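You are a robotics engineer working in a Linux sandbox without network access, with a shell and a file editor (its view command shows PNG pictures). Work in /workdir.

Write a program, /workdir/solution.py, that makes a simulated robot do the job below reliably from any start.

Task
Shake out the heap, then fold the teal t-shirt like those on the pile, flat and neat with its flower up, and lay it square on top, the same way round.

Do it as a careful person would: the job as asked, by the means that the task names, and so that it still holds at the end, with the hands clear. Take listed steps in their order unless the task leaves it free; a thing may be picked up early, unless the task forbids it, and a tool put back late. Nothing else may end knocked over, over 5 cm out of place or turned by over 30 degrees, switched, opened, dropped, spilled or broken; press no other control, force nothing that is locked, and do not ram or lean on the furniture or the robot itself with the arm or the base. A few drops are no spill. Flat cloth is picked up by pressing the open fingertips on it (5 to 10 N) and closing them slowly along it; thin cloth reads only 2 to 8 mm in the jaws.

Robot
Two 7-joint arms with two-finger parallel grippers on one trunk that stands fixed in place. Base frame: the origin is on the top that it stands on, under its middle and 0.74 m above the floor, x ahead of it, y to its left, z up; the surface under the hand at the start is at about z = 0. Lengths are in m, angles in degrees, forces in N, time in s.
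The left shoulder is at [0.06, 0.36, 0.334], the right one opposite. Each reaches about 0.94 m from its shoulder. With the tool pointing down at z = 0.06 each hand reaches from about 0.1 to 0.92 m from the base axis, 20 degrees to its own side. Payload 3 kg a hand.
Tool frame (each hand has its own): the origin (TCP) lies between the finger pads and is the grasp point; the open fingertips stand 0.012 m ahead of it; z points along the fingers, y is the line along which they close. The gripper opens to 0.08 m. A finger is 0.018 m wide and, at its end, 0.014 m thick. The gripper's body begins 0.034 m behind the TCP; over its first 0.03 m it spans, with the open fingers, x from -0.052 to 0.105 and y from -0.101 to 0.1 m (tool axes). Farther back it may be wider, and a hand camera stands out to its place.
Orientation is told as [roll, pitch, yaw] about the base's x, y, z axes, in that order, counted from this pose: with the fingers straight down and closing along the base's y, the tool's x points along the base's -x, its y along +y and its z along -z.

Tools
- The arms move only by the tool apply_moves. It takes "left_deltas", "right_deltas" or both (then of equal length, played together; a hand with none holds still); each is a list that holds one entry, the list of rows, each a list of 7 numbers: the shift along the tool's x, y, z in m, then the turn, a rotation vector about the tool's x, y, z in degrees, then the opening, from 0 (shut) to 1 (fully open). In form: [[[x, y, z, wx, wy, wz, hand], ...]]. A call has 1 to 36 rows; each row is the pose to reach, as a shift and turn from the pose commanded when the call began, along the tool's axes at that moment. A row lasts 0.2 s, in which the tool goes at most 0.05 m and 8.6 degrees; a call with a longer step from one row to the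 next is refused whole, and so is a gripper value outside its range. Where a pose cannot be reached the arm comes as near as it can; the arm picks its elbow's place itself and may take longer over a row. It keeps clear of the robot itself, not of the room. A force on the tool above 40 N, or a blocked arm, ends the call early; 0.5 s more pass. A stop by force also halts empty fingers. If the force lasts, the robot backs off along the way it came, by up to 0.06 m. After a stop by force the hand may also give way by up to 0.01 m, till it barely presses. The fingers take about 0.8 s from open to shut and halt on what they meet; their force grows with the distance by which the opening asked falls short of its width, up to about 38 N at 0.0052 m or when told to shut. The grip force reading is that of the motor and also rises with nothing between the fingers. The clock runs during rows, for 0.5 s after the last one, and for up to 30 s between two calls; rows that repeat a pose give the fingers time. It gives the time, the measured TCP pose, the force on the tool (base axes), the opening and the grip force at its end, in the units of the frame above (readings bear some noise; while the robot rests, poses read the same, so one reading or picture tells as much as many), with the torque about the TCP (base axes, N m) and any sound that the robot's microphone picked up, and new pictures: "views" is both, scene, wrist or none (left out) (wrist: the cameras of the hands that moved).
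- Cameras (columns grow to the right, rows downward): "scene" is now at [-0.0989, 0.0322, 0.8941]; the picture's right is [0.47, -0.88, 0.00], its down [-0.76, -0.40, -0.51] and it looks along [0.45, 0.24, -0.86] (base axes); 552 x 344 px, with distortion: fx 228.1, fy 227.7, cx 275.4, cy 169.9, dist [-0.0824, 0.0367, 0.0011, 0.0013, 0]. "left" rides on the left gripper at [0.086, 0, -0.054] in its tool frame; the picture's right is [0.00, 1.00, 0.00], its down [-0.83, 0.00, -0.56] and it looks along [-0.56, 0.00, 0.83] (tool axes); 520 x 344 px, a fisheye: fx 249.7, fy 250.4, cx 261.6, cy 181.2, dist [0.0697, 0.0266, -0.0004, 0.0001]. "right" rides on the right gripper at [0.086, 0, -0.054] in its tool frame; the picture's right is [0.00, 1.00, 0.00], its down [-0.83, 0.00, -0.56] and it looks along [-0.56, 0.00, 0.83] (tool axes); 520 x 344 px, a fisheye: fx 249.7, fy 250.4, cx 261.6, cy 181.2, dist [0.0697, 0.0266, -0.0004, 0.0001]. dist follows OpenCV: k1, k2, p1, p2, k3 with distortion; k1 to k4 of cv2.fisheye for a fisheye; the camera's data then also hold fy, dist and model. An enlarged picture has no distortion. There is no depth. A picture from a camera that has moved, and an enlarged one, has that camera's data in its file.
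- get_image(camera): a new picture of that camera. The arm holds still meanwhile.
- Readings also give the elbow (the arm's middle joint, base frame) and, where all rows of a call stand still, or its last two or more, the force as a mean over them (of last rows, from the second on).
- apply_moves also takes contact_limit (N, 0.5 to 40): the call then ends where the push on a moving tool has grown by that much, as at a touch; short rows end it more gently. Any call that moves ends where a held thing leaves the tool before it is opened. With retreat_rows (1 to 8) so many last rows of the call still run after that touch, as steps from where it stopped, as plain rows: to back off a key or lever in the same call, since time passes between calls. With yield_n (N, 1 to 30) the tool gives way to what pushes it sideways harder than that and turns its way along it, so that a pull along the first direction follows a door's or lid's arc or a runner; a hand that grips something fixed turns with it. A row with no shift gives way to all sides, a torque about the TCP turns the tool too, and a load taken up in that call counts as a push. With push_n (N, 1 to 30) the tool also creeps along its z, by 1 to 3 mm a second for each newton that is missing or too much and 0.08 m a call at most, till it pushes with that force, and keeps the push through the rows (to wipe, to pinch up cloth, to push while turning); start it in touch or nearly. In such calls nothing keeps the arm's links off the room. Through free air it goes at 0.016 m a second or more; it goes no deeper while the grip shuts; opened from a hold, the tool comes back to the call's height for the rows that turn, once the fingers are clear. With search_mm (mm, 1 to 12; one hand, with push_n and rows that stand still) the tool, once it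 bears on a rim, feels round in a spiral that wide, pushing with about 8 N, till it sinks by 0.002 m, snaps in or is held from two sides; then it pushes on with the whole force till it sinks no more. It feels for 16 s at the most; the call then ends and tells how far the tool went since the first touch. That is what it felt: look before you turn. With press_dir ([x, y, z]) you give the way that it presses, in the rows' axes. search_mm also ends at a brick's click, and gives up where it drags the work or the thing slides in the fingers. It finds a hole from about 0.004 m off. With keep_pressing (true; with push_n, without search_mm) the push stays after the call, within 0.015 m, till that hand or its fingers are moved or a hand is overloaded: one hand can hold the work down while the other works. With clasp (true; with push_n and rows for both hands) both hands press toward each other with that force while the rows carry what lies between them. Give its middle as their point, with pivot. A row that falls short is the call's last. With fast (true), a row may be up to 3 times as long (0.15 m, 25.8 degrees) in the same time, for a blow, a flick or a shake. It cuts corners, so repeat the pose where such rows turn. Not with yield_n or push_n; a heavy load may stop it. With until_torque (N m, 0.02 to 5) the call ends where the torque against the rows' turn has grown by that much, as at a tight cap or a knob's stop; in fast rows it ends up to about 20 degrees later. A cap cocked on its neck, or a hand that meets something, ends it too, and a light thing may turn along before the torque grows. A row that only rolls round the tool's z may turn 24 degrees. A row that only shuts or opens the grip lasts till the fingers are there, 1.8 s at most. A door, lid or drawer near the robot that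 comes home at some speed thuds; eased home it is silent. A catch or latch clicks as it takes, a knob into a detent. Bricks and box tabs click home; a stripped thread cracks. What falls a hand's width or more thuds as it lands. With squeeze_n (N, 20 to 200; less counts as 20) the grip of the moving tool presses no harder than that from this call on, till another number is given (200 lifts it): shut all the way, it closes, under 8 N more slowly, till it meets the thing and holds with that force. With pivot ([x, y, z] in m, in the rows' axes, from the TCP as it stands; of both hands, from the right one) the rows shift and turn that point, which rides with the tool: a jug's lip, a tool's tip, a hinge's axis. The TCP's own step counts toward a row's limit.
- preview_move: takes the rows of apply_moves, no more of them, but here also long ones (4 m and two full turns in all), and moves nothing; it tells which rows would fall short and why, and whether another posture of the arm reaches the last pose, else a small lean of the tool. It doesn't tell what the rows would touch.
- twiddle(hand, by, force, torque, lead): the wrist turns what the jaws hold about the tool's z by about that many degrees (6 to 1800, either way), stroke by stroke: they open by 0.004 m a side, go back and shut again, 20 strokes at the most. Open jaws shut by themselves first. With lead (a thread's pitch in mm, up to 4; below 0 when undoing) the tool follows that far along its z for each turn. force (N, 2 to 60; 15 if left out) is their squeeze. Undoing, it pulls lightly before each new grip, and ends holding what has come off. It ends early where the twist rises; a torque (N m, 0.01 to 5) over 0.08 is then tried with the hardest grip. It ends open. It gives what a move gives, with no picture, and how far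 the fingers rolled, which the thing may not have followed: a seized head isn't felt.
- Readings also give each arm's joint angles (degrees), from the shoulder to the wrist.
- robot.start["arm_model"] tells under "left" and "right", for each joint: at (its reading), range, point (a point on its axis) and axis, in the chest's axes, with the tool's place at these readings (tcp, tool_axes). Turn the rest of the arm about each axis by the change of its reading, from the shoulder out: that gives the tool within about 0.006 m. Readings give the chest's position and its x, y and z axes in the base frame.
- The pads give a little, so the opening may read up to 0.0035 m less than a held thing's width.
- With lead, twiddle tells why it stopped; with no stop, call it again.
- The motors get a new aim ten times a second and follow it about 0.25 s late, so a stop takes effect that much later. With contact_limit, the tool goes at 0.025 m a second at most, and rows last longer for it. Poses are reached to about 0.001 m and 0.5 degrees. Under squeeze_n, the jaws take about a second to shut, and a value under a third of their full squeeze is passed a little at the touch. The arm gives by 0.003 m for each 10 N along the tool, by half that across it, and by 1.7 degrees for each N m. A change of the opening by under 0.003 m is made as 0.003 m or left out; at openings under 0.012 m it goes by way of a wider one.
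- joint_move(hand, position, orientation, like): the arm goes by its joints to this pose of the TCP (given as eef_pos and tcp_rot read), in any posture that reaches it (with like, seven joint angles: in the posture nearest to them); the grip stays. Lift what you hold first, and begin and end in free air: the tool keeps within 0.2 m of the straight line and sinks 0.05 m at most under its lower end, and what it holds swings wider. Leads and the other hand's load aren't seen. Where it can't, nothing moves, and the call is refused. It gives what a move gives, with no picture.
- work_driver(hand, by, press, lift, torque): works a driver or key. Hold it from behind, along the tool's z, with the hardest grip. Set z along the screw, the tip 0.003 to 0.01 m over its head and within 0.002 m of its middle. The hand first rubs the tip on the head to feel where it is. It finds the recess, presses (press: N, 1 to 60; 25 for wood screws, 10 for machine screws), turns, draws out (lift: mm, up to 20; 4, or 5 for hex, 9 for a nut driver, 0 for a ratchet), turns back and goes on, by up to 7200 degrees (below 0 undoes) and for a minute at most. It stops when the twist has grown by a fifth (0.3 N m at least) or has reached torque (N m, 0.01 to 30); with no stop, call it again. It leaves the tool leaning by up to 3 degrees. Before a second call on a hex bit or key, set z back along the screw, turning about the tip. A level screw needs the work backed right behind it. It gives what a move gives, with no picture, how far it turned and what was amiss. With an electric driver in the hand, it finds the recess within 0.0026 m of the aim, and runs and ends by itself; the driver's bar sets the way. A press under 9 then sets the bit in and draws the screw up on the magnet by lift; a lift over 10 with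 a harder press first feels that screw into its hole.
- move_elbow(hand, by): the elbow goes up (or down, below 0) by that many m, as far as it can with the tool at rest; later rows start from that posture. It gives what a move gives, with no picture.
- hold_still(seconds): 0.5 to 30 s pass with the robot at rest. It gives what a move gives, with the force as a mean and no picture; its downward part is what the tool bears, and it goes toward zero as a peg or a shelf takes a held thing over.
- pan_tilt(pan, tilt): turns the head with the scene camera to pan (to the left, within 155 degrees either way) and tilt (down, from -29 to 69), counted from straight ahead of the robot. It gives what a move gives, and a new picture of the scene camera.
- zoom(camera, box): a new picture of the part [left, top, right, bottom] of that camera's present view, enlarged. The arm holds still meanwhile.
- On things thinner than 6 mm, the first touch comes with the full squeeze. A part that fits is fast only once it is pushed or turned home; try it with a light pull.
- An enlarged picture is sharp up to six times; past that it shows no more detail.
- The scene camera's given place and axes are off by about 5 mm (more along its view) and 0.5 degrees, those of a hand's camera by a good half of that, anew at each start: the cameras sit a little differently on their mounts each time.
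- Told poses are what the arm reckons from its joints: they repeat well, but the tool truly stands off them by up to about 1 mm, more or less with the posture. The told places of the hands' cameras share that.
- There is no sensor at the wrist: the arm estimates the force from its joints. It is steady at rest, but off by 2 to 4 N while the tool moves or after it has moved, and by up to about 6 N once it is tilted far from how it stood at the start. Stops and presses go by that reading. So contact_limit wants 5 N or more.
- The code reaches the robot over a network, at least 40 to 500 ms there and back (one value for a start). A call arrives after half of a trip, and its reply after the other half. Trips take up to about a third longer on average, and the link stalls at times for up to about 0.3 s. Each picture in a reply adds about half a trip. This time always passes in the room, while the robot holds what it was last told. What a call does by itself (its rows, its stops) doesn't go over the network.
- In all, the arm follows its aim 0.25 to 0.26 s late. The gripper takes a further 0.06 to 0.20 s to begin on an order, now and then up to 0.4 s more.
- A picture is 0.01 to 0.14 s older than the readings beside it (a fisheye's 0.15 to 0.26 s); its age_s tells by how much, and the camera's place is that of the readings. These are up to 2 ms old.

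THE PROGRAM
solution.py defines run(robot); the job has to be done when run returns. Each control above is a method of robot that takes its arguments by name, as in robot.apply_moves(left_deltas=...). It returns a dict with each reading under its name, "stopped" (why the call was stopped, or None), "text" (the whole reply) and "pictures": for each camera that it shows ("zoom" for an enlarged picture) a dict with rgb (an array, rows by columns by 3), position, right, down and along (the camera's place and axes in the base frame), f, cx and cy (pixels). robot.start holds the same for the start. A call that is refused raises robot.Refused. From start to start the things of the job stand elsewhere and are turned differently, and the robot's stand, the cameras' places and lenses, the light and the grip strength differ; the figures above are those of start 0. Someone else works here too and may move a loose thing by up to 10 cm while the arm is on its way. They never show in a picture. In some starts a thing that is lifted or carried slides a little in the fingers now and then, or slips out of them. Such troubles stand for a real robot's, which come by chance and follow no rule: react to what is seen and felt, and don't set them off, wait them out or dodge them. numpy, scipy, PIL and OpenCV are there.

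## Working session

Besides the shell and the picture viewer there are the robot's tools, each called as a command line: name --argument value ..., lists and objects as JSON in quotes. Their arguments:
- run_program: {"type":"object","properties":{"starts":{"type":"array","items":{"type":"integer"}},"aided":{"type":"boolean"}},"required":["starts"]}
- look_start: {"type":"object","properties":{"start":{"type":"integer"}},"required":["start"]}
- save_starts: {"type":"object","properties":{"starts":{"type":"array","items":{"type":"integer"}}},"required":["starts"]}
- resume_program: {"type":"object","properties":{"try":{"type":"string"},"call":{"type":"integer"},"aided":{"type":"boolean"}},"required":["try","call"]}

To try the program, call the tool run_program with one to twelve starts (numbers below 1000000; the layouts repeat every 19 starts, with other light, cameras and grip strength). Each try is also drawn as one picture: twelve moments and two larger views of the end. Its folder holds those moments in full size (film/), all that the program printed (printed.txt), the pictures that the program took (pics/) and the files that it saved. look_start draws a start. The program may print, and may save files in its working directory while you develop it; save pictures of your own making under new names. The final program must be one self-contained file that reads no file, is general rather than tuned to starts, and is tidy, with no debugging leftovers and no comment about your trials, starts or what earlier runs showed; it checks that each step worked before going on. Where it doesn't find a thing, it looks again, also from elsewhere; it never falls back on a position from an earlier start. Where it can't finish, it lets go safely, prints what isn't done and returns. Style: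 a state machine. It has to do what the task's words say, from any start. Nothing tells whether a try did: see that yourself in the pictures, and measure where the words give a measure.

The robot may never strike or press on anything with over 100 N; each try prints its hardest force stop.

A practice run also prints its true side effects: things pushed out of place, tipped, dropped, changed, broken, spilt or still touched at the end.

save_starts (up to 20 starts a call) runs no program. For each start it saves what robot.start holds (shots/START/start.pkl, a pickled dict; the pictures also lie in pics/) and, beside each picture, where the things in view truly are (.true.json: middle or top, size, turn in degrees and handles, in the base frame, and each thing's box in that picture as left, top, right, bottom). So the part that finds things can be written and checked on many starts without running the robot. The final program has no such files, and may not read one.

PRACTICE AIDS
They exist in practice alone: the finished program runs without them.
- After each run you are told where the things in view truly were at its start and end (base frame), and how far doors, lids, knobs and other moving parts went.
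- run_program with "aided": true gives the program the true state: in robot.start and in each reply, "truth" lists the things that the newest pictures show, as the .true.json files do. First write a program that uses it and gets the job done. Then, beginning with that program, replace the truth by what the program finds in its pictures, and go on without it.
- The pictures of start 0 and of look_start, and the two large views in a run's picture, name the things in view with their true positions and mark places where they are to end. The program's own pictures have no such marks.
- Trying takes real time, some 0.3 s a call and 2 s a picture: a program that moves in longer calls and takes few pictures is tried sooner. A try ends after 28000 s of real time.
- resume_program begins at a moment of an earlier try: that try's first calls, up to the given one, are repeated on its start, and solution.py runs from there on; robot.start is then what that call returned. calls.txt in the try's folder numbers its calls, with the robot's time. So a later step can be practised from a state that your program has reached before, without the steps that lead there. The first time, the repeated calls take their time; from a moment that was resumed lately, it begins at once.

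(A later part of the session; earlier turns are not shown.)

```bash
cd /workdir; ls; ls dev src; wc -l src/*.py; cat dev/mock.py
```

```text
dev
log.txt
pics
runs
shots
solution.py
src
src_v1
src_v2
src_v3
src_v4
src_v5
start0
tools_summ.py
dev:
all.sh
balls.py
base.py
build.py
cam.py
core.py
e1.py
e2.py
e3.py
e4.py
e5.py
e6.py
e7.py
e8.py
e9.py
h1.py
hook.py
hook2.py
hull.py
k1.py
k2.py
k3.py
k4.py
k5.py
k6.py
k7.py
k8.py
k9.py
kb.py
kin.py
last.sh
lg.sh
mock.py
model.py
mont.py
r1.py
r2.py
r3.py
r4.py
r5.py
rb.py
s8.py
s8p.py
show.sh
stop.py
stop2.py
t_arm.py
t_hem.py
t_mask.py
t_table.py
tc.py
tops.py
trace.py
tv.py
tw.py
tw2.py
w1.py
x.py
x1.py
x2.py

src:
p1.py
p2.py
p3.py
  429 src/p1.py
  329 src/p2.py
  778 src/p3.py
 1536 total
"""Offline dry run: kinematic robot, painted pictures, scripted cloth."""
import sys,pickle,json,time
exec(open('src/p1.py').read()+open('src/p2.py').read()+open('src/p3.py').read())
PILES={0:(.163,.562,-17),1:None}
def dens(P,n=12):
    P=np.array(P,float); return np.vstack([np.linspace(a,b,n,endpoint=False) for a,b in zip(P,np.roll(P,-1,0))])
def shirt_poly(tuck):
    t=[(0.27,0.18),(0.36,0.18)] if tuck else [(0.27,0.205),(0.33,0.24)]
    h=[(0,0.157),(0.26,0.157)]+t+[(0.39,0.135),(0.44,0.055),(0.425,0)]
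    return h+[(u,-v) for u,v in h[-2::-1]]
class Refused(Exception): pass
class Mock:
    Refused=Refused
    def __init__(s,n,case):
        s.start=pickle.load(open(f'shots/{n}/start.pkl','rb')); s.case=case
        s.arms={h:Arm(s.start,h) for h in HANDS}; s.q={h:np.array([s.start[h+'_joint angles']]) for h in HANDS}
        s.w={h:0.08 for h in HANDS}; s.t=0; s.head=s.start['head pan, tilt']
        T=json.load(open(f'shots/{n}/pics/000_scene.true.json'))['things']; c=np.array(T[0]['centre'][:2])
        s.far=0.645 if c[0]<0.15 else 0.745; s.left=0.545 if c[1]<0 else 0.845
        import glob
        p=[t for m in (n,n+19) for f in glob.glob(f'shots/{m}/pics/*.true.json') for t in json.load(open(f))['things'] if 'yaw' in t]
        if p: p=max(p,key=lambda t:t['centre'][2]); pc,pa=np.array(p['centre'][:2]),p['yaw']+90
        else:
            b=[as_folded(x) for x in patches(s.start['pictures']['scene'],0.04,Room(s.far,s.left).bounds())]; b=[x for x in b if x][0]; pc,pa=b.point(b.length/2),angle_of(b.along)
        s.pile=Frame(pc-0.106*heading(pa),heading(pa),0.212,0.178)
        s.cloth=[c+0.085*heading(a) for a in range(0,360,30)]; s.cmd={h:s.fk(h) for h in HANDS}
        s.flower=None; s.worst={}; s.state=''; s.room=Room(s.far,s.left,s.pile,0.042); s.calls=0
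    def fk(s,h):
        a=s.arms[h]; T,S=a.links(s.q[h]); return T[0,7]@a.tcp+S[0,7],T[0,7]@a.tool
    def reply(s,cams=()):
        s.calls+=1
        r={'t':s.t,'stopped':None,'text':'','pictures':{c:s.paint(c) for c in cams}}
        for h in HANDS:
            p,R=s.fk(h); r[h+'_eef_pos']=p; r[h+'_tcp_rot']=Rotation.from_matrix(R@TOOL_DOWN).as_euler('xyz',degrees=True)
            r[h+'_gripper_width']=s.w[h]; r[h+'_joint angles']=s.q[h][0]
        return r
    def paint(s,cam):
        if cam in HANDS:
            pic=dict(s.start['pictures'][cam]); p,R=s.fk(cam)
            pic.update(position=p+R@HAND_CAMERA,right=R[:,1],down=R@[-.829,0,-.559],along=R@[-.559,0,.829])
        else:
            pic=dict(s.start['pictures']['scene']); pan,tilt=s.head; R=turn(UP,pan)@turn(ACROSS,tilt)
            pic.update(right=-R[:,1],down=-R[:,2],along=R[:,0])
        H,W=pic['rgb'].shape[:2]; im=np.full((H,W,3),(120,115,110),np.uint8)
        d=rays(pic,np.mgrid[:W,:H].reshape(2,-1).T); g=pic['position']-d*(pic['position'][2]/np.minimum(d[:,2:],-1e-6))
        im[((g[:,0]<s.far)&(g[:,0]>-.1)&(g[:,1]<s.left)&(g[:,1]>s.left-1.24)).reshape(W,H).T]=(160,125,85)
        def poly(P,z,c):
            P=np.insert(dens(P),2,z,axis=1)
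            if ((P-pic['position'])@pic['along']).min()>0.03: cv2.fillPoly(im,[np.rint(project(pic,P)*8).astype(np.int32)],c,shift=3)
        def flower(c,z):
            for k in range(5): poly([c+0.025*heading(72*k)+0.011*heading(a) for a in range(0,360,30)],z,(230,230,220))
        if cam in HANDS or s.left<0.6:
            poly(s.pile.corners(),0.042,(40,130,140)); flower(s.pile.point(0.075),0.042)
        if s.cloth is not None: poly(s.cloth,0.006,(40,130,140))
        if s.flower is not None: flower(s.flower,0.01)
        pic['rgb']=im; return pic
    def note(s):
        b={h:s.arms[h].balls(s.q[h])[0] for h in HANDS}
        v=dict(arms=gap(b['left'],RADIUS,b['right'],RADIUS),wall=min(s.room.to_walls(x) for x in b.values()),gnd=min(s.room.to_ground(x) for x in b.values()),q6=min(q[0,5] for q in s.q.values()),own=min(gap(x[WRIST],RADIUS[WRIST],x[TRUNK],RADIUS[TRUNK]) for x in b.values()))
        w=s.worst.setdefault(s.state,{})
        for k in v: w[k]=min(w.get(k,9),v[k])
    def apply_moves(s,views=None,fast=False,push_n=None,**k):
        hs=[h for h in HANDS if h+'_deltas' in k]; n=len(k[hs[0]+'_deltas'][0]); assert n<=36
        base=dict(s.cmd)
        for i in range(n):
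            for h in hs:
                row=k[h+'_deltas'][0][i]; assert 0<=row[6]<=1
                p=base[h][0]+base[h][1]@row[:3]; R=base[h][1]@Rotation.from_rotvec(row[3:6],degrees=True).as_matrix()
                f=3 if fast else 1
                if np.linalg.norm(p-s.cmd[h][0])>0.05*f or np.degrees(Rotation.from_matrix(R.T@s.cmd[h][1]).magnitude())>8.6*f: raise Refused('step')
                s.cmd[h]=p,R
                s.q[h],m=s.arms[h].solve(s.q[h],(p-(0.008*UP if push_n else 0))[None],R[None],8); s.w[h]=max(0.003,row[6]*JAW)
                w=s.worst.setdefault(s.state,{}); w['miss']=min(w.get('miss',0),-m[0])
            s.note(); s.t+=0.2
        if push_n:
            for h in hs: s.cmd[h]=s.fk(h)
        s.t+=0.7
        if views and s.state=='fold_half': s.cloth=[p-[0.11,0] for p in s.cloth]
        return s.reply(hs if views else ())
    def get_image(s,camera): return s.reply([camera])
    def pan_tilt(s,pan,tilt): s.head=pan,tilt; return s.reply(['scene'])
    def zoom(s,camera,box): return {'pictures':{'zoom':s.paint('scene')}}
    def move_elbow(s,hand,by):
        s.q[hand]=s.arms[hand].upright(*s.fk(hand))[None]; s.t+=2; print('   elbow',hand,s.state); return s.reply()
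    def joint_move(s,hand,position,orientation,like):
        s.swings=getattr(s,'swings',0)+1
        for q in np.linspace(s.q[hand][0],like,20): s.q[hand]=q[None]; s.note()
        s.cmd[hand]=s.fk(hand); s.t+=2; return s.reply()
_choose=Rig.choose
DEBUG=[False]
def why(rig,offers):
    res=rig.rehearse({h:[w for _,w in o] for h,o in offers.items()})
    for h in offers:
        balls,room,strain=res[h]; print('   why unreachable',int(np.isinf(strain).sum())); room=np.where(np.isinf(strain),-9+room,room)
        i=int(np.argmax(room)); b=balls[i]
        terms=dict(wall=rig.room.to_walls(b)-.015,own=gap(b[:,WRIST],RADIUS[WRIST],b[:,TRUNK],RADIUS[TRUNK])-.02,mast=gap(b[:,WRIST],RADIUS[WRIST],MAST[:,:3],MAST[:,3])-.01,gnd=3*rig.room.to_ground(b))
        w=offers[h][i][1]
        print('   why',h,'ok',int((room>=0).sum()),'/',len(room),'best',round(room[i],3),'cost',offers[h][i][0],{k:(round(float(v.min()),3),int(v.argmin())) for k,v in terms.items()},'of',len(b),np.round(w[1 if len(w)>1 else 0][0],3))
    g=[(gap(res['left'][0][i],RADIUS,res['right'][0][j],RADIUS),i,j) for i in (np.where((res['left'][1]>=0)&np.isfinite(res['left'][2]))[0] if 'left' in offers else [0])[:120] for j in (np.where((res['right'][1]>=0)&np.isfinite(res['right'][2]))[0] if 'right' in offers else [0])[:120]]
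    if g: x=max(g,key=lambda x:x[0].min()); k=int(x[0].argmin()); a,b=res['left'][0][x[1],k],res['right'][0][x[2],k]; d=cdist(a,b)-RADIUS[:,None]-RADIUS; print('   why arms',np.round(x[0],3).tolist(),np.unravel_index(d.argmin(),d.shape),a[-6].round(2),b[-6].round(2))
def choose(self,offers,*a):
    r=_choose(self,offers,*a)
    if r is None and DEBUG[0] and not a: why(self,offers)
    return r
Rig.choose=choose
_safe=Rig.safe
def safe(self,ways):
    r=_safe(self,ways)
    if not r and DEBUG[0]: why(self,{h:[(0,w)] for h,w in ways.items()}); print({h:self.joints(h).round() for h in HANDS},{h:yaw_of(self.axes(h)) for h in HANDS})
    return r
Rig.safe=safe
def dry(n,case,verbose=False):
    DEBUG[0]=verbose; m=Mock(n,case); job=Job(m); G=globals(); job.check_stack=lambda:None
    G['hanging_outline']=lambda pic,grip: np.rint(project(pic,np.array([grip,grip-(0.47 if job.passes else 0.3)*UP,grip-0.1*ACROSS]))).astype(int)
    G['lowest_tip']=lambda sc,a,b,grip: grip+[-0.03,0.03*(-1)**n,-(0.43 if job.passes else 0.24)]
    orig=job.let_go
    m.hem=np.array([-1.,0]); Patch.seam=lambda p,f: 0.05*(f.along@m.hem>0.9); m.up=case=='F'
    def let_go(hands,*a,**k):
        L,R=[job.rig.place(h)[:2] for h in HANDS]; st=m.state; c=(L+R)/2; m.flower=None
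        if st=='spread_by_corners':
            j=1 if n%2 else -1; m.cloth=[c+[x,j*y] for x,y in ((-.01,.26),(.05,.2),(.18,.05),(.25,-.07),(.27,-.14),(.15,-.15),(.03,-.2),(-.01,-.26))]
        elif st=='spread_by_sleeves':
            m.cloth=[c+p for p in ((-.01,.235),(.05,.2),(.06,.157),(.33,.157),(.33,-.157),(.06,-.157),(.05,-.2),(-.01,-.235))]
            m.hem=np.array([-1.,0])
            if case in 'STUV' and not hasattr(m,'did'):
                m.did=1
                m.hem=heading((90,-90,70,-110)['STUV'.index(case)]+10*(n%3-1)); f=Frame(c+[0.18,0]-0.2*m.hem,m.hem); m.cloth=[f.point(*p) for p in shirt_poly(1)]
        elif st=='spread_by_hem':
            d=np.array([-1.,0]); m.hem=d; m.f=Frame(c-0.025*d,d); m.P=np.array(shirt_poly(n%2)); m.cloth=[m.f.point(*p) for p in m.P]
            if case=='R' and not hasattr(m,'did'): m.did=1; m.f=Frame(c-0.025*d,d); m.cloth=[m.f.point(min(p[0],0.37),p[1]*0.94) for p in m.P]
            if m.up: m.flower=m.f.point(0.29)
        elif st in ('turn_over','spread_by_shoulders'):
            d=np.array([-1.,0]) if st!='turn_over' else np.array([0,1.])*np.sign((R-L)[0]); m.hem=d; m.up=False
            k=0.33 if st!='turn_over' else 0.28
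            f=Frame(c-k*d,d); m.cloth=[f.point(min(p[0],k+0.02),p[1]) for p in shirt_poly(1)]
        elif st=='fold_side':
            sd=job.sides_left[0]; m.P[:,1]=sd*np.minimum(sd*m.P[:,1],job.crease(m.P[:,0])); m.cloth=[m.f.point(*p) for p in m.P]
        elif st=='fold_half':
            m.cloth=[c+p for p in ((-.175,.09),(.03,.092),(.045,.05),(.045,-.05),(.03,-.092),(-.175,-.09))]; m.flower=c+[-0.095,0]
        elif st=='tow': m.cloth=None
        if verbose: print('   release',st,[(h,np.round(job.rig.place(h),3).tolist(),round(yaw_of(job.rig.axes(h))),round(math.degrees(math.acos(min(1,-job.rig.axes(h)[2,2]))))) for h in hands])
        orig(hands,*a,**k)
    job.let_go=let_go
    state=job.survey; out=[]
    while state:
        m.state=state.__name__; t=time.time(); t0=m.t
        try: state=state()
        except Trouble as e:
            import traceback
            print(n,case,'TROUBLE in',m.state,e,[f.name+':%d'%f.lineno for f in traceback.extract_tb(e.__traceback__)][1:]); return job,m
        if verbose: print(m.state,'cpu %.1f sim %.0f'%(time.time()-t,m.t-t0),{k:round(float(v),3) for k,v in m.worst.get(m.state,{}).items()})
    print(n,case,'turned'*('turn_over' in m.worst),job.spreads,getattr(m,'swings',0),'ok t=%.0f calls=%d middle=%.2f top=%.3f'%(m.t,m.calls,job.middle,job.room.pile_top),{k:(round(float(min(w[k] for w in m.worst.values())),3),min(m.worst,key=lambda s:m.worst[s][k])) for k in ('arms','wall','q6','gnd','own')})
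    return job,m
if __name__=='__main__':
    ns=[int(a) for a in sys.argv[2:]]
    for n in ns:
        for case in sys.argv[1].replace('v',''): dry(n,case,'v' in sys.argv[1])
```

```bash
cd /workdir; cat src/p1.py
```

```text
"""Shakes out a heaped t-shirt, folds it like those on the pile and lays it on top of them.

The heap is lifted and passed from hand to hand by its lowest tip until it hangs by two corners.
It is then spread by those, by its sleeves and by its hem, so that it lies flat and face down with
its collar toward the robot. Both sides are folded in, the collar end is folded over the hem, and
the packet is drawn onto the pile by a corner. Lengths are in m, angles in degrees.
"""

import itertools
import math
from dataclasses import dataclass

import cv2
import numpy as np
from scipy.spatial.distance import cdist
from scipy.spatial.transform import Rotation

HANDS = ("left", "right")
SIDE = {"left": 1.0, "right": -1.0}
OTHER = {"left": "right", "right": "left"}
AHEAD, ACROSS, UP = np.eye(3)
TOOL_DOWN = np.diag([-1.0, 1.0, -1.0])
JAW = 0.08
FINGERTIP = 0.012
HAND_CAMERA = np.array([0.086, 0.0, -0.054])


class Trouble(Exception):
    """A step did not work out."""


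# ---------------------------------------------------------------- geometry

def unit(v):
    v = np.asarray(v, float)
    return v / (np.linalg.norm(v) + 1e-12)


def heading(deg):
    return np.array([math.cos(math.radians(deg)), math.sin(math.radians(deg))])


def angle_of(v):
    return math.degrees(math.atan2(v[1], v[0]))


def wrap(deg):
    return (deg + 180.0) % 360.0 - 180.0


def left_of(v):
    return np.array([-v[1], v[0]])


def at(xy, z):
    return np.array([xy[0], xy[1], z], float)


def turn(axis, deg):
    return Rotation.from_rotvec(unit(axis) * math.radians(deg)).as_matrix()


def turned(v, deg):
    return v * math.cos(math.radians(deg)) + left_of(v) * math.sin(math.radians(deg))


def blend(a, b, share):
    return a @ Rotation.from_rotvec(share * Rotation.from_matrix(a.T @ b).as_rotvec()).as_matrix()


def down(yaw=0.0, tilt=0.0):
    """Fingers down, closing across the heading yaw; a tilt points them toward the camera's side."""
    return turn(UP, yaw) @ TOOL_DOWN @ turn(ACROSS, tilt)


def leaning(yaw, lean):
    """Fingers down, the wrist leaning over by the level vector lean."""
    return turn(at(left_of(lean), 0.0), np.linalg.norm(lean)) @ down(yaw)


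def level(azimuth, rise):
    """Fingers about level and side by side, the camera on top."""
    z = at(heading(azimuth) * math.cos(math.radians(rise)), math.sin(math.radians(rise)))
    y = unit(np.cross(z, UP))
    return np.column_stack([np.cross(y, z), y, z])


def yaw_of(axes):
    return wrap(angle_of(axes[:, 1]) - 90.0)


def tip_height(axes, opening=0.0):
    """How high the grasp point stands when the fingertips touch."""
    return -FINGERTIP * axes[2, 2] + 0.009 * abs(axes[2, 0]) + (0.01 + opening / 2) * abs(axes[2, 1])


@dataclass
class Frame:
    """A place and a direction on the table, with a length along it and a width across."""

    origin: np.ndarray
    along: np.ndarray
    length: float = 0.0
    width: float = 0.0

    def point(self, u, v=0.0):
        return self.origin + u * self.along + v * left_of(self.along)

    def middle(self):
        return self.point(self.length / 2)

    def moved(self, pivot, to, spin):
        """The rectangle once its point pivot has gone to a place and it has turned about that."""
        return Frame(to + turned(self.origin - pivot, spin), turned(self.along, spin), self.length, self.width)

    def local(self, points):
        d = np.asarray(points)[..., :2] - self.origin
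        return d @ self.along, d @ left_of(self.along)

    def corners(self, margin=0.0):
        half = self.width / 2 + margin
        ends = -margin, self.length + margin
        return np.array([self.point(ends[i], s * half) for i, s in ((0, 1), (0, -1), (1, -1), (1, 1))])

    def outside(self, points):
        """How far the points lie outside the rectangle."""
        u, v = self.local(points)
        return np.hypot(np.maximum(np.abs(u - self.length / 2) - self.length / 2, 0),
                        np.maximum(np.abs(v) - self.width / 2, 0))


# ---------------------------------------------------------------- cameras

def project(pic, points):
    d = np.asarray(points, float) - pic["position"]
    x, y, z = d @ pic["right"], d @ pic["down"], d @ pic["along"]
    k = pic.get("dist")
    if pic.get("model") == "fisheye":
        r = np.hypot(x, y) + 1e-12
        a = np.arctan2(r, z)
        a2 = np.minimum(a * a, 3.0)
        s = a * (1 + a2 * (k[0] + a2 * (k[1] + a2 * (k[2] + a2 * k[3])))) / r
        u, v = x * s, y * s
    else:
        z = np.maximum(z, 1e-3)
        u, v = x / z, y / z
        if k is not None:
            r2 = np.minimum(u * u + v * v, 2.5)
            s = 1 + r2 * (k[0] + r2 * (k[1] + r2 * k[4]))
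            u, v = (u * s + 2 * k[2] * u * v + k[3] * (r2 + 2 * u * u),
                    v * s + k[2] * (r2 + 2 * v * v) + 2 * k[3] * u * v)
    return np.stack([pic["f"] * u + pic["cx"], pic.get("fy", pic["f"]) * v + pic["cy"]], -1)


def rays(pic, pixels):
    pixels = np.asarray(pixels, float).reshape(-1, 1, 2)
    lens = np.array([[pic["f"], 0, pic["cx"]], [0, pic.get("fy", pic["f"]), pic["cy"]], [0, 0, 1.0]])
    k = None if pic.get("dist") is None else np.asarray(pic["dist"], float)
    undo = cv2.fisheye.undistortPoints if pic.get("model") == "fisheye" else cv2.undistortPoints
    n = undo(pixels, lens, k).reshape(-1, 2)
    d = n[:, :1] * pic["right"] + n[:, 1:] * pic["down"] + pic["along"]
    return d / np.linalg.norm(d, axis=1, keepdims=True)


def on_plane(pic, pixels, point, normal=UP):
    d = rays(pic, pixels)
    return pic["position"] + d * (((point - pic["position"]) @ normal) / (d @ normal))[:, None]


def crossing(origins, directions):
    """The point nearest to some rays, and by how much the worst of them misses it."""
    across = [np.eye(3) - np.outer(d, d) for d in directions]
    p = np.linalg.solve(sum(across) + 1e-9 * np.eye(3), sum(a @ o for a, o in zip(across, origins)))
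    return p, max(np.linalg.norm(a @ (p - o)) for a, o in zip(across, origins))


def sample(image, pixels):
    u, v = np.rint(pixels[..., 0]).astype(int), np.rint(pixels[..., 1]).astype(int)
    inside = (u >= 0) & (v >= 0) & (u < image.shape[1]) & (v < image.shape[0])
    return np.where(inside, image[v.clip(0, image.shape[0] - 1), u.clip(0, image.shape[1] - 1)], 0)


def disc(radius):
    return cv2.getStructuringElement(cv2.MORPH_ELLIPSE, (2 * radius + 1,) * 2)


def teal(rgb):
    r, g, b = cv2.split(cv2.GaussianBlur(rgb.astype(np.float32), (0, 0), 0.8))
    cyan = np.minimum(g, b)
    mask = (r < 0.72 * g - 2) & (r < 0.78 * b - 2) & (b < 1.5 * g) & (g < 1.5 * b)
    mask |= (cyan > 240) & (r < cyan - 30)
    return cv2.morphologyEx(mask.astype(np.uint8), cv2.MORPH_OPEN, np.ones((2, 2), np.uint8))


def outlines(mask):
    mask = cv2.morphologyEx(mask, cv2.MORPH_CLOSE, disc(2))
    found, _ = cv2.findContours(mask, cv2.RETR_EXTERNAL, cv2.CHAIN_APPROX_NONE)
    return sorted((c[:, 0] for c in found), key=lambda c: -cv2.contourArea(c))


def filled(outline, shape):
    return cv2.fillPoly(np.zeros(shape[:2], np.uint8), [outline], 1)


def printed(pic, outline):
    """The pixels inside an outline that are much redder than the cloth: the flower."""
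    inside = cv2.erode(filled(outline, pic["rgb"].shape), disc(3)) > 0
    red, green = (pic["rgb"][..., i].astype(np.float32) for i in (0, 1))
    if not inside.any():
        return np.zeros((0, 2))
    bright = red > max(1.7 * np.median(red[inside]), 0.6 * np.median(green[inside]))
    return np.argwhere(inside & bright & (red > 0.75 * green))[:, ::-1].astype(float)


# ---------------------------------------------------------------- the table and what lies on it

def table_edges(views):
    """The far and the left edge of the top, each None if unseen: the lines where its warm colour ends."""
    xs, ys = np.arange(0.2, 1.2, 0.005), np.arange(-0.35, 1.2, 0.005)
    grid = np.stack(np.meshgrid(xs, ys, [0.0], indexing="ij"), -1)[:, :, 0]
    middle = np.ix_(xs < 0.55, ys < 0.3)
    drops = np.zeros((2, len(xs), len(ys)))
    for pic in views:
        colour = np.log(cv2.GaussianBlur(pic["rgb"].astype(np.float32), (0, 0), 0.8) + 4)
        pixels = project(pic, grid)
        seen = sample(np.ones(colour.shape[:2]), pixels) > 0
        warmth = sample(colour[..., 0] + colour[..., 1] - 2 * colour[..., 2], pixels)
        if seen[middle].mean() < 0.3:
            continue
        wood = np.median(warmth[middle][seen[middle]])
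        for axis in (0, 1):
            before, after = (np.mean([np.roll(warmth, s * k, axis) for k in (1, 2, 3, 4)], 0) for s in (1, -1))
            valid = np.roll(seen, 4, axis) & np.roll(seen, -4, axis) & (before > wood - 0.25)
            drops[axis] = np.maximum(drops[axis], np.clip(before - after - 0.1, 0, 0.2) * valid)

    def strongest(drop, places):
        score = np.convolve(drop, [1, 2, 3, 2, 1], "same") * (places > 0.45) * (places < 1.15)
        return float(places[np.argmax(score)]) if score.max() > 0.18 else None

    far = strongest(drops[0][:, ys < 0.35].mean(1), xs)
    return far, far and strongest(drops[1][xs < far].mean(0), ys)


class Patch:
    """A piece of teal cloth that lies at about the height z, as one picture shows it."""

    def __init__(self, pic, outline, z):
        self.pic, self.outline, self.z = pic, outline, z
        self.edge = on_plane(pic, outline, z * UP)[:, :2]
        moments = cv2.moments(self.edge.astype(np.float32))
        self.area = moments["m00"]
        self.centre = np.array([moments["m10"], moments["m01"]]) / max(self.area, 1e-9)
        self.mask = filled(outline, pic["rgb"].shape)
        self.whole = bool((outline > 1).all() and (outline < np.array(self.mask.shape[::-1]) - 2).all())
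        self.flower_pixels = printed(pic, outline)
        self.flower_area = self.area * len(self.flower_pixels) / self.mask.sum()

    def flower(self):
        """The middle of the flower, if all of it shows."""
        if self.flower_area < 0.0008:
            return None
        return on_plane(self.pic, self.flower_pixels, self.z * UP)[:, :2].mean(0)

    def flowers(self):
        """The middle of each flower that shows whole, and the heading of one of its five petals."""
        points = on_plane(self.pic, self.flower_pixels, self.z * UP)[:, :2] if len(self.flower_pixels) else []
        found, share = [], self.flower_area / max(len(points), 1)
        while len(points) * share > 0.0006:
            middle = points[np.argmax((cdist(points[::5], points) < 0.045).sum(1)) * 5]
            for _ in range(4):
                near = np.linalg.norm(points - middle, axis=1) < 0.055
                middle = points[near].mean(0)
            offsets = (points[near] - middle) @ [1, 1j]
            petals = np.sum(np.abs(offsets) ** 3 * np.exp(5j * np.angle(offsets))) / np.sum(np.abs(offsets) ** 3)
            spin = np.angle(petals, deg=True) / 5
            sizes = np.bincount(np.rint((np.angle(offsets, deg=True) - spin) / 72).astype(int) % 5, minlength=5)
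            if near.sum() * share > 0.0006 and abs(petals) > 0.15 and sizes.min() > 0.55 * sizes.max():
                found.append((middle, spin))
            points = points[~near]
        return found

    def covers(self, points):
        points = np.asarray(points)
        return sample(self.mask, project(self.pic, np.insert(points, 2, self.z, axis=-1))) > 0

    def inward(self, point, reach=0.05):
        """The direction from a point of the edge into the cloth."""
        grid = np.mgrid[-1:1.01:0.1, -1:1.01:0.1].reshape(2, -1).T * reach
        grid = grid[np.hypot(*grid.T) <= reach]
        inside = grid[self.covers(point + grid)]
        return unit(inside.mean(0) if len(inside) else self.centre - point)

    def thickest(self):
        """The point that lies farthest from the edge."""
        depth = cv2.distanceTransform(self.mask, cv2.DIST_L2, 3)
        return on_plane(self.pic, np.unravel_index(np.argmax(depth), depth.shape)[::-1], self.z * UP)[0, :2]

    def box(self, toward):
        """The smallest rectangle round the cloth, along the side nearest to the direction toward."""
        angle = cv2.minAreaRect(self.edge.astype(np.float32))[2]
        along = max((heading(angle + k) for k in (0, 90, 180, 270)), key=lambda d: d @ toward)
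        u, v = self.edge @ along, self.edge @ left_of(along)
        return Frame(u.min() * along + (v.min() + v.max()) / 2 * left_of(along), along, np.ptp(u), np.ptp(v))

    def sides(self, frame, u):
        """Where the cloth ends on the right and on the left at u along the frame."""
        us, vs = frame.local(self.edge)
        near = vs[np.abs(us - u) < 0.005]
        return (near.min(), near.max()) if len(near) else (0.0, 0.0)

    def end(self, frame, v):
        """Where the cloth begins along the frame at v across it."""
        us, vs = frame.local(self.edge)
        near = us[np.abs(vs - v) < 0.005]
        return near.min() if len(near) else np.nan

    def seam(self, frame):
        """How plainly a dark seam runs along the edge where the frame begins."""
        vs, us = np.arange(-0.1, 0.101, 0.02), np.arange(0.002, 0.027, 0.002)
        ends = np.polyfit(vs, [self.end(frame, v) for v in vs], 4)
        vs = np.arange(-0.1, 0.1, 0.004)
        points = frame.point((np.polyval(ends, vs)[:, None] + us)[..., None], vs[:, None, None])
        pixels = project(self.pic, np.insert(points, 2, self.z, axis=-1)).astype(np.float32)
        green = cv2.remap(self.pic["rgb"][..., 1].astype(np.float32), pixels[..., 0], pixels[..., 1], cv2.INTER_LINEAR)
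        cuts = np.log(green + 4).reshape(5, -1, len(us)).mean(1)
        return np.median((np.minimum(cuts[:, :-4], cuts[:, 4:]) - cuts[:, 2:-2]).max(1))


def patches(pic, z, bounds, skip=None):
    """The pieces of teal cloth within the bounds, the largest first; skip is a rectangle to leave out."""
    mask = teal(pic["rgb"])
    where = np.argwhere(mask)
    if len(where):
        place = on_plane(pic, where[:, ::-1], z * UP)
        wrong = (bounds.outside(place) > 0) | ((place - pic["position"]) @ pic["along"] < 0)
        if skip is not None:
            wrong |= skip.outside(place) < 0.02
        mask[tuple(where[wrong].T)] = 0
    found = [Patch(pic, c, z) for c in outlines(mask)[:5] if cv2.contourArea(c) > 20]
    return sorted((p for p in found if p.area > 0.001), key=lambda p: -p.area)


def as_folded(patch):
    """The frame of a folded shirt from its fold to its collar, if the patch is one with its flower up."""
    flower = patch.flower()
    if flower is None or not patch.whole:
        return None
    box = patch.box(AHEAD[:2])
    box = patch.box(box.middle() - flower)
    square = patch.area > 0.84 * box.length * box.width
    sized = 0.17 < box.length < 0.28 and 0.13 < box.width < 0.24
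    return box if square and sized and abs(box.local(flower)[1]) < 0.025 else None


def as_body(patch, toward, reach):
    """The frame of a shirt from the middle of its hem, if it lies open for so far that way from the hem."""
    frame = Frame(patch.centre, unit(toward))
    steps = np.arange(0.05, reach, 0.01)
    slope = offset = 0.0
    for _ in range(4):
        frame = Frame(frame.point(0, offset), unit(frame.along + np.clip(slope, -0.3, 0.3) * left_of(frame.along)))
        hem = np.array([patch.end(frame, v) for v in np.arange(-0.1, 0.101, 0.02)])
        if np.isnan(hem).any():
            return None
        frame.origin = frame.point(np.median(hem))
        sides = np.array([patch.sides(frame, u) for u in steps])
        slope, offset = np.polyfit(steps, sides.mean(1), 1)
    widths = sides[:, 1] - sides[:, 0]
    frame.width, frame.length = np.median(widths), frame.local(patch.edge)[0].max()
    straight = np.abs(hem - np.polyval(np.polyfit(range(len(hem)), hem, 1), range(len(hem)))).max() < 0.015
    even = 0.25 < widths.min() and widths.max() < 0.36 and np.ptp(widths) < 0.06
    return frame if straight and even and np.ptp(hem) < 0.06 else None


def open_hem(patch):
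    """The frame of a shirt from its hem, whichever way that lies, if it lies open."""
    frames = [frame for way in range(0, 360, 30) if (frame := as_body(patch, heading(way), 0.16))]
    frame = max(frames, key=patch.seam, default=None)
    return frame if frame and patch.seam(frame) > 0.028 else None


# ---------------------------------------------------------------- hanging cloth

def hanging_outline(pic, grip):
    """The outline of the teal patch that lies most along the plumb line under the grip."""
    plumb = project(pic, grip - np.linspace(0.03, 0.4, 38)[:, None] * UP)
    best, most = None, 0
    for c in outlines(teal(pic["rgb"]))[:4]:
        if cv2.contourArea(c) > 400:
            score = sample(cv2.dilate(filled(c, pic["rgb"].shape), disc(12)), plumb).sum()
            if score > most:
                best, most = c, score
    return best


def low_tips(pic, outline, grip):
    """Rays to the downward tips of a hanging outline, the lowest first."""
    z = on_plane(pic, outline, grip, unit((grip - pic["position"]) * [1, 1, 0]))[:, 2]
    around = np.min([np.roll(z, k) for k in range(-18, 19)], axis=0)
    tips = [i for i in np.argsort(z) if z[i] <= around[i] and z[i] < z.min() + 0.06]
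    return [rays(pic, outline[(np.abs(outline - outline[i]).max(1) < 12) & (z < z[i] + 0.002)].mean(0))[0]
            for i in tips[:4]]


def lowest_tip(scene, a, b, grip):
    """The middle of the cloth just over the lowest tip that hangs from the grip, from two hand views."""
    edges = [hanging_outline(p, grip) for p in (scene, a, b)]
    if any(e is None for e in edges):
        return None
    masks = [filled(e, p["rgb"].shape) for e, p in zip(edges, (scene, a, b))]
    loose = cv2.dilate(masks[0], disc(10))
    found = []
    for i, ray_a in enumerate(low_tips(a, edges[1], grip)):
        for j, ray_b in enumerate(low_tips(b, edges[2], grip)):
            p, gap = crossing([a["position"], b["position"]], [ray_a, ray_b])
            off = np.linalg.norm((p - grip)[:2])
            unseen = 1 - sample(loose, project(scene, p))
            if gap < 0.012 and off < 0.16:
                found.append((p[2] + 4 * gap + 0.004 * (i + j) + max(0, off - 0.1) + 0.03 * unseen, p))
    if not found:
        return None
    tip = middle = min(found, key=lambda f: f[0])[1]
    grid = np.mgrid[-0.03:0.0301:0.002, -0.03:0.0301:0.002].reshape(2, -1).T
    grid = grid[np.hypot(*grid.T) < 0.03]
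    for rise in (0.008, 0.015, 0.022):
        cut = np.column_stack([middle[:2] + grid * (0.4 + 25 * rise), np.full(len(grid), tip[2] + rise)])
        inside = (sample(masks[1], project(a, cut)) > 0) & (sample(masks[2], project(b, cut)) > 0)
        middle = cut[inside].mean(0) if inside.any() else at(middle, tip[2] + rise)
    return middle
```

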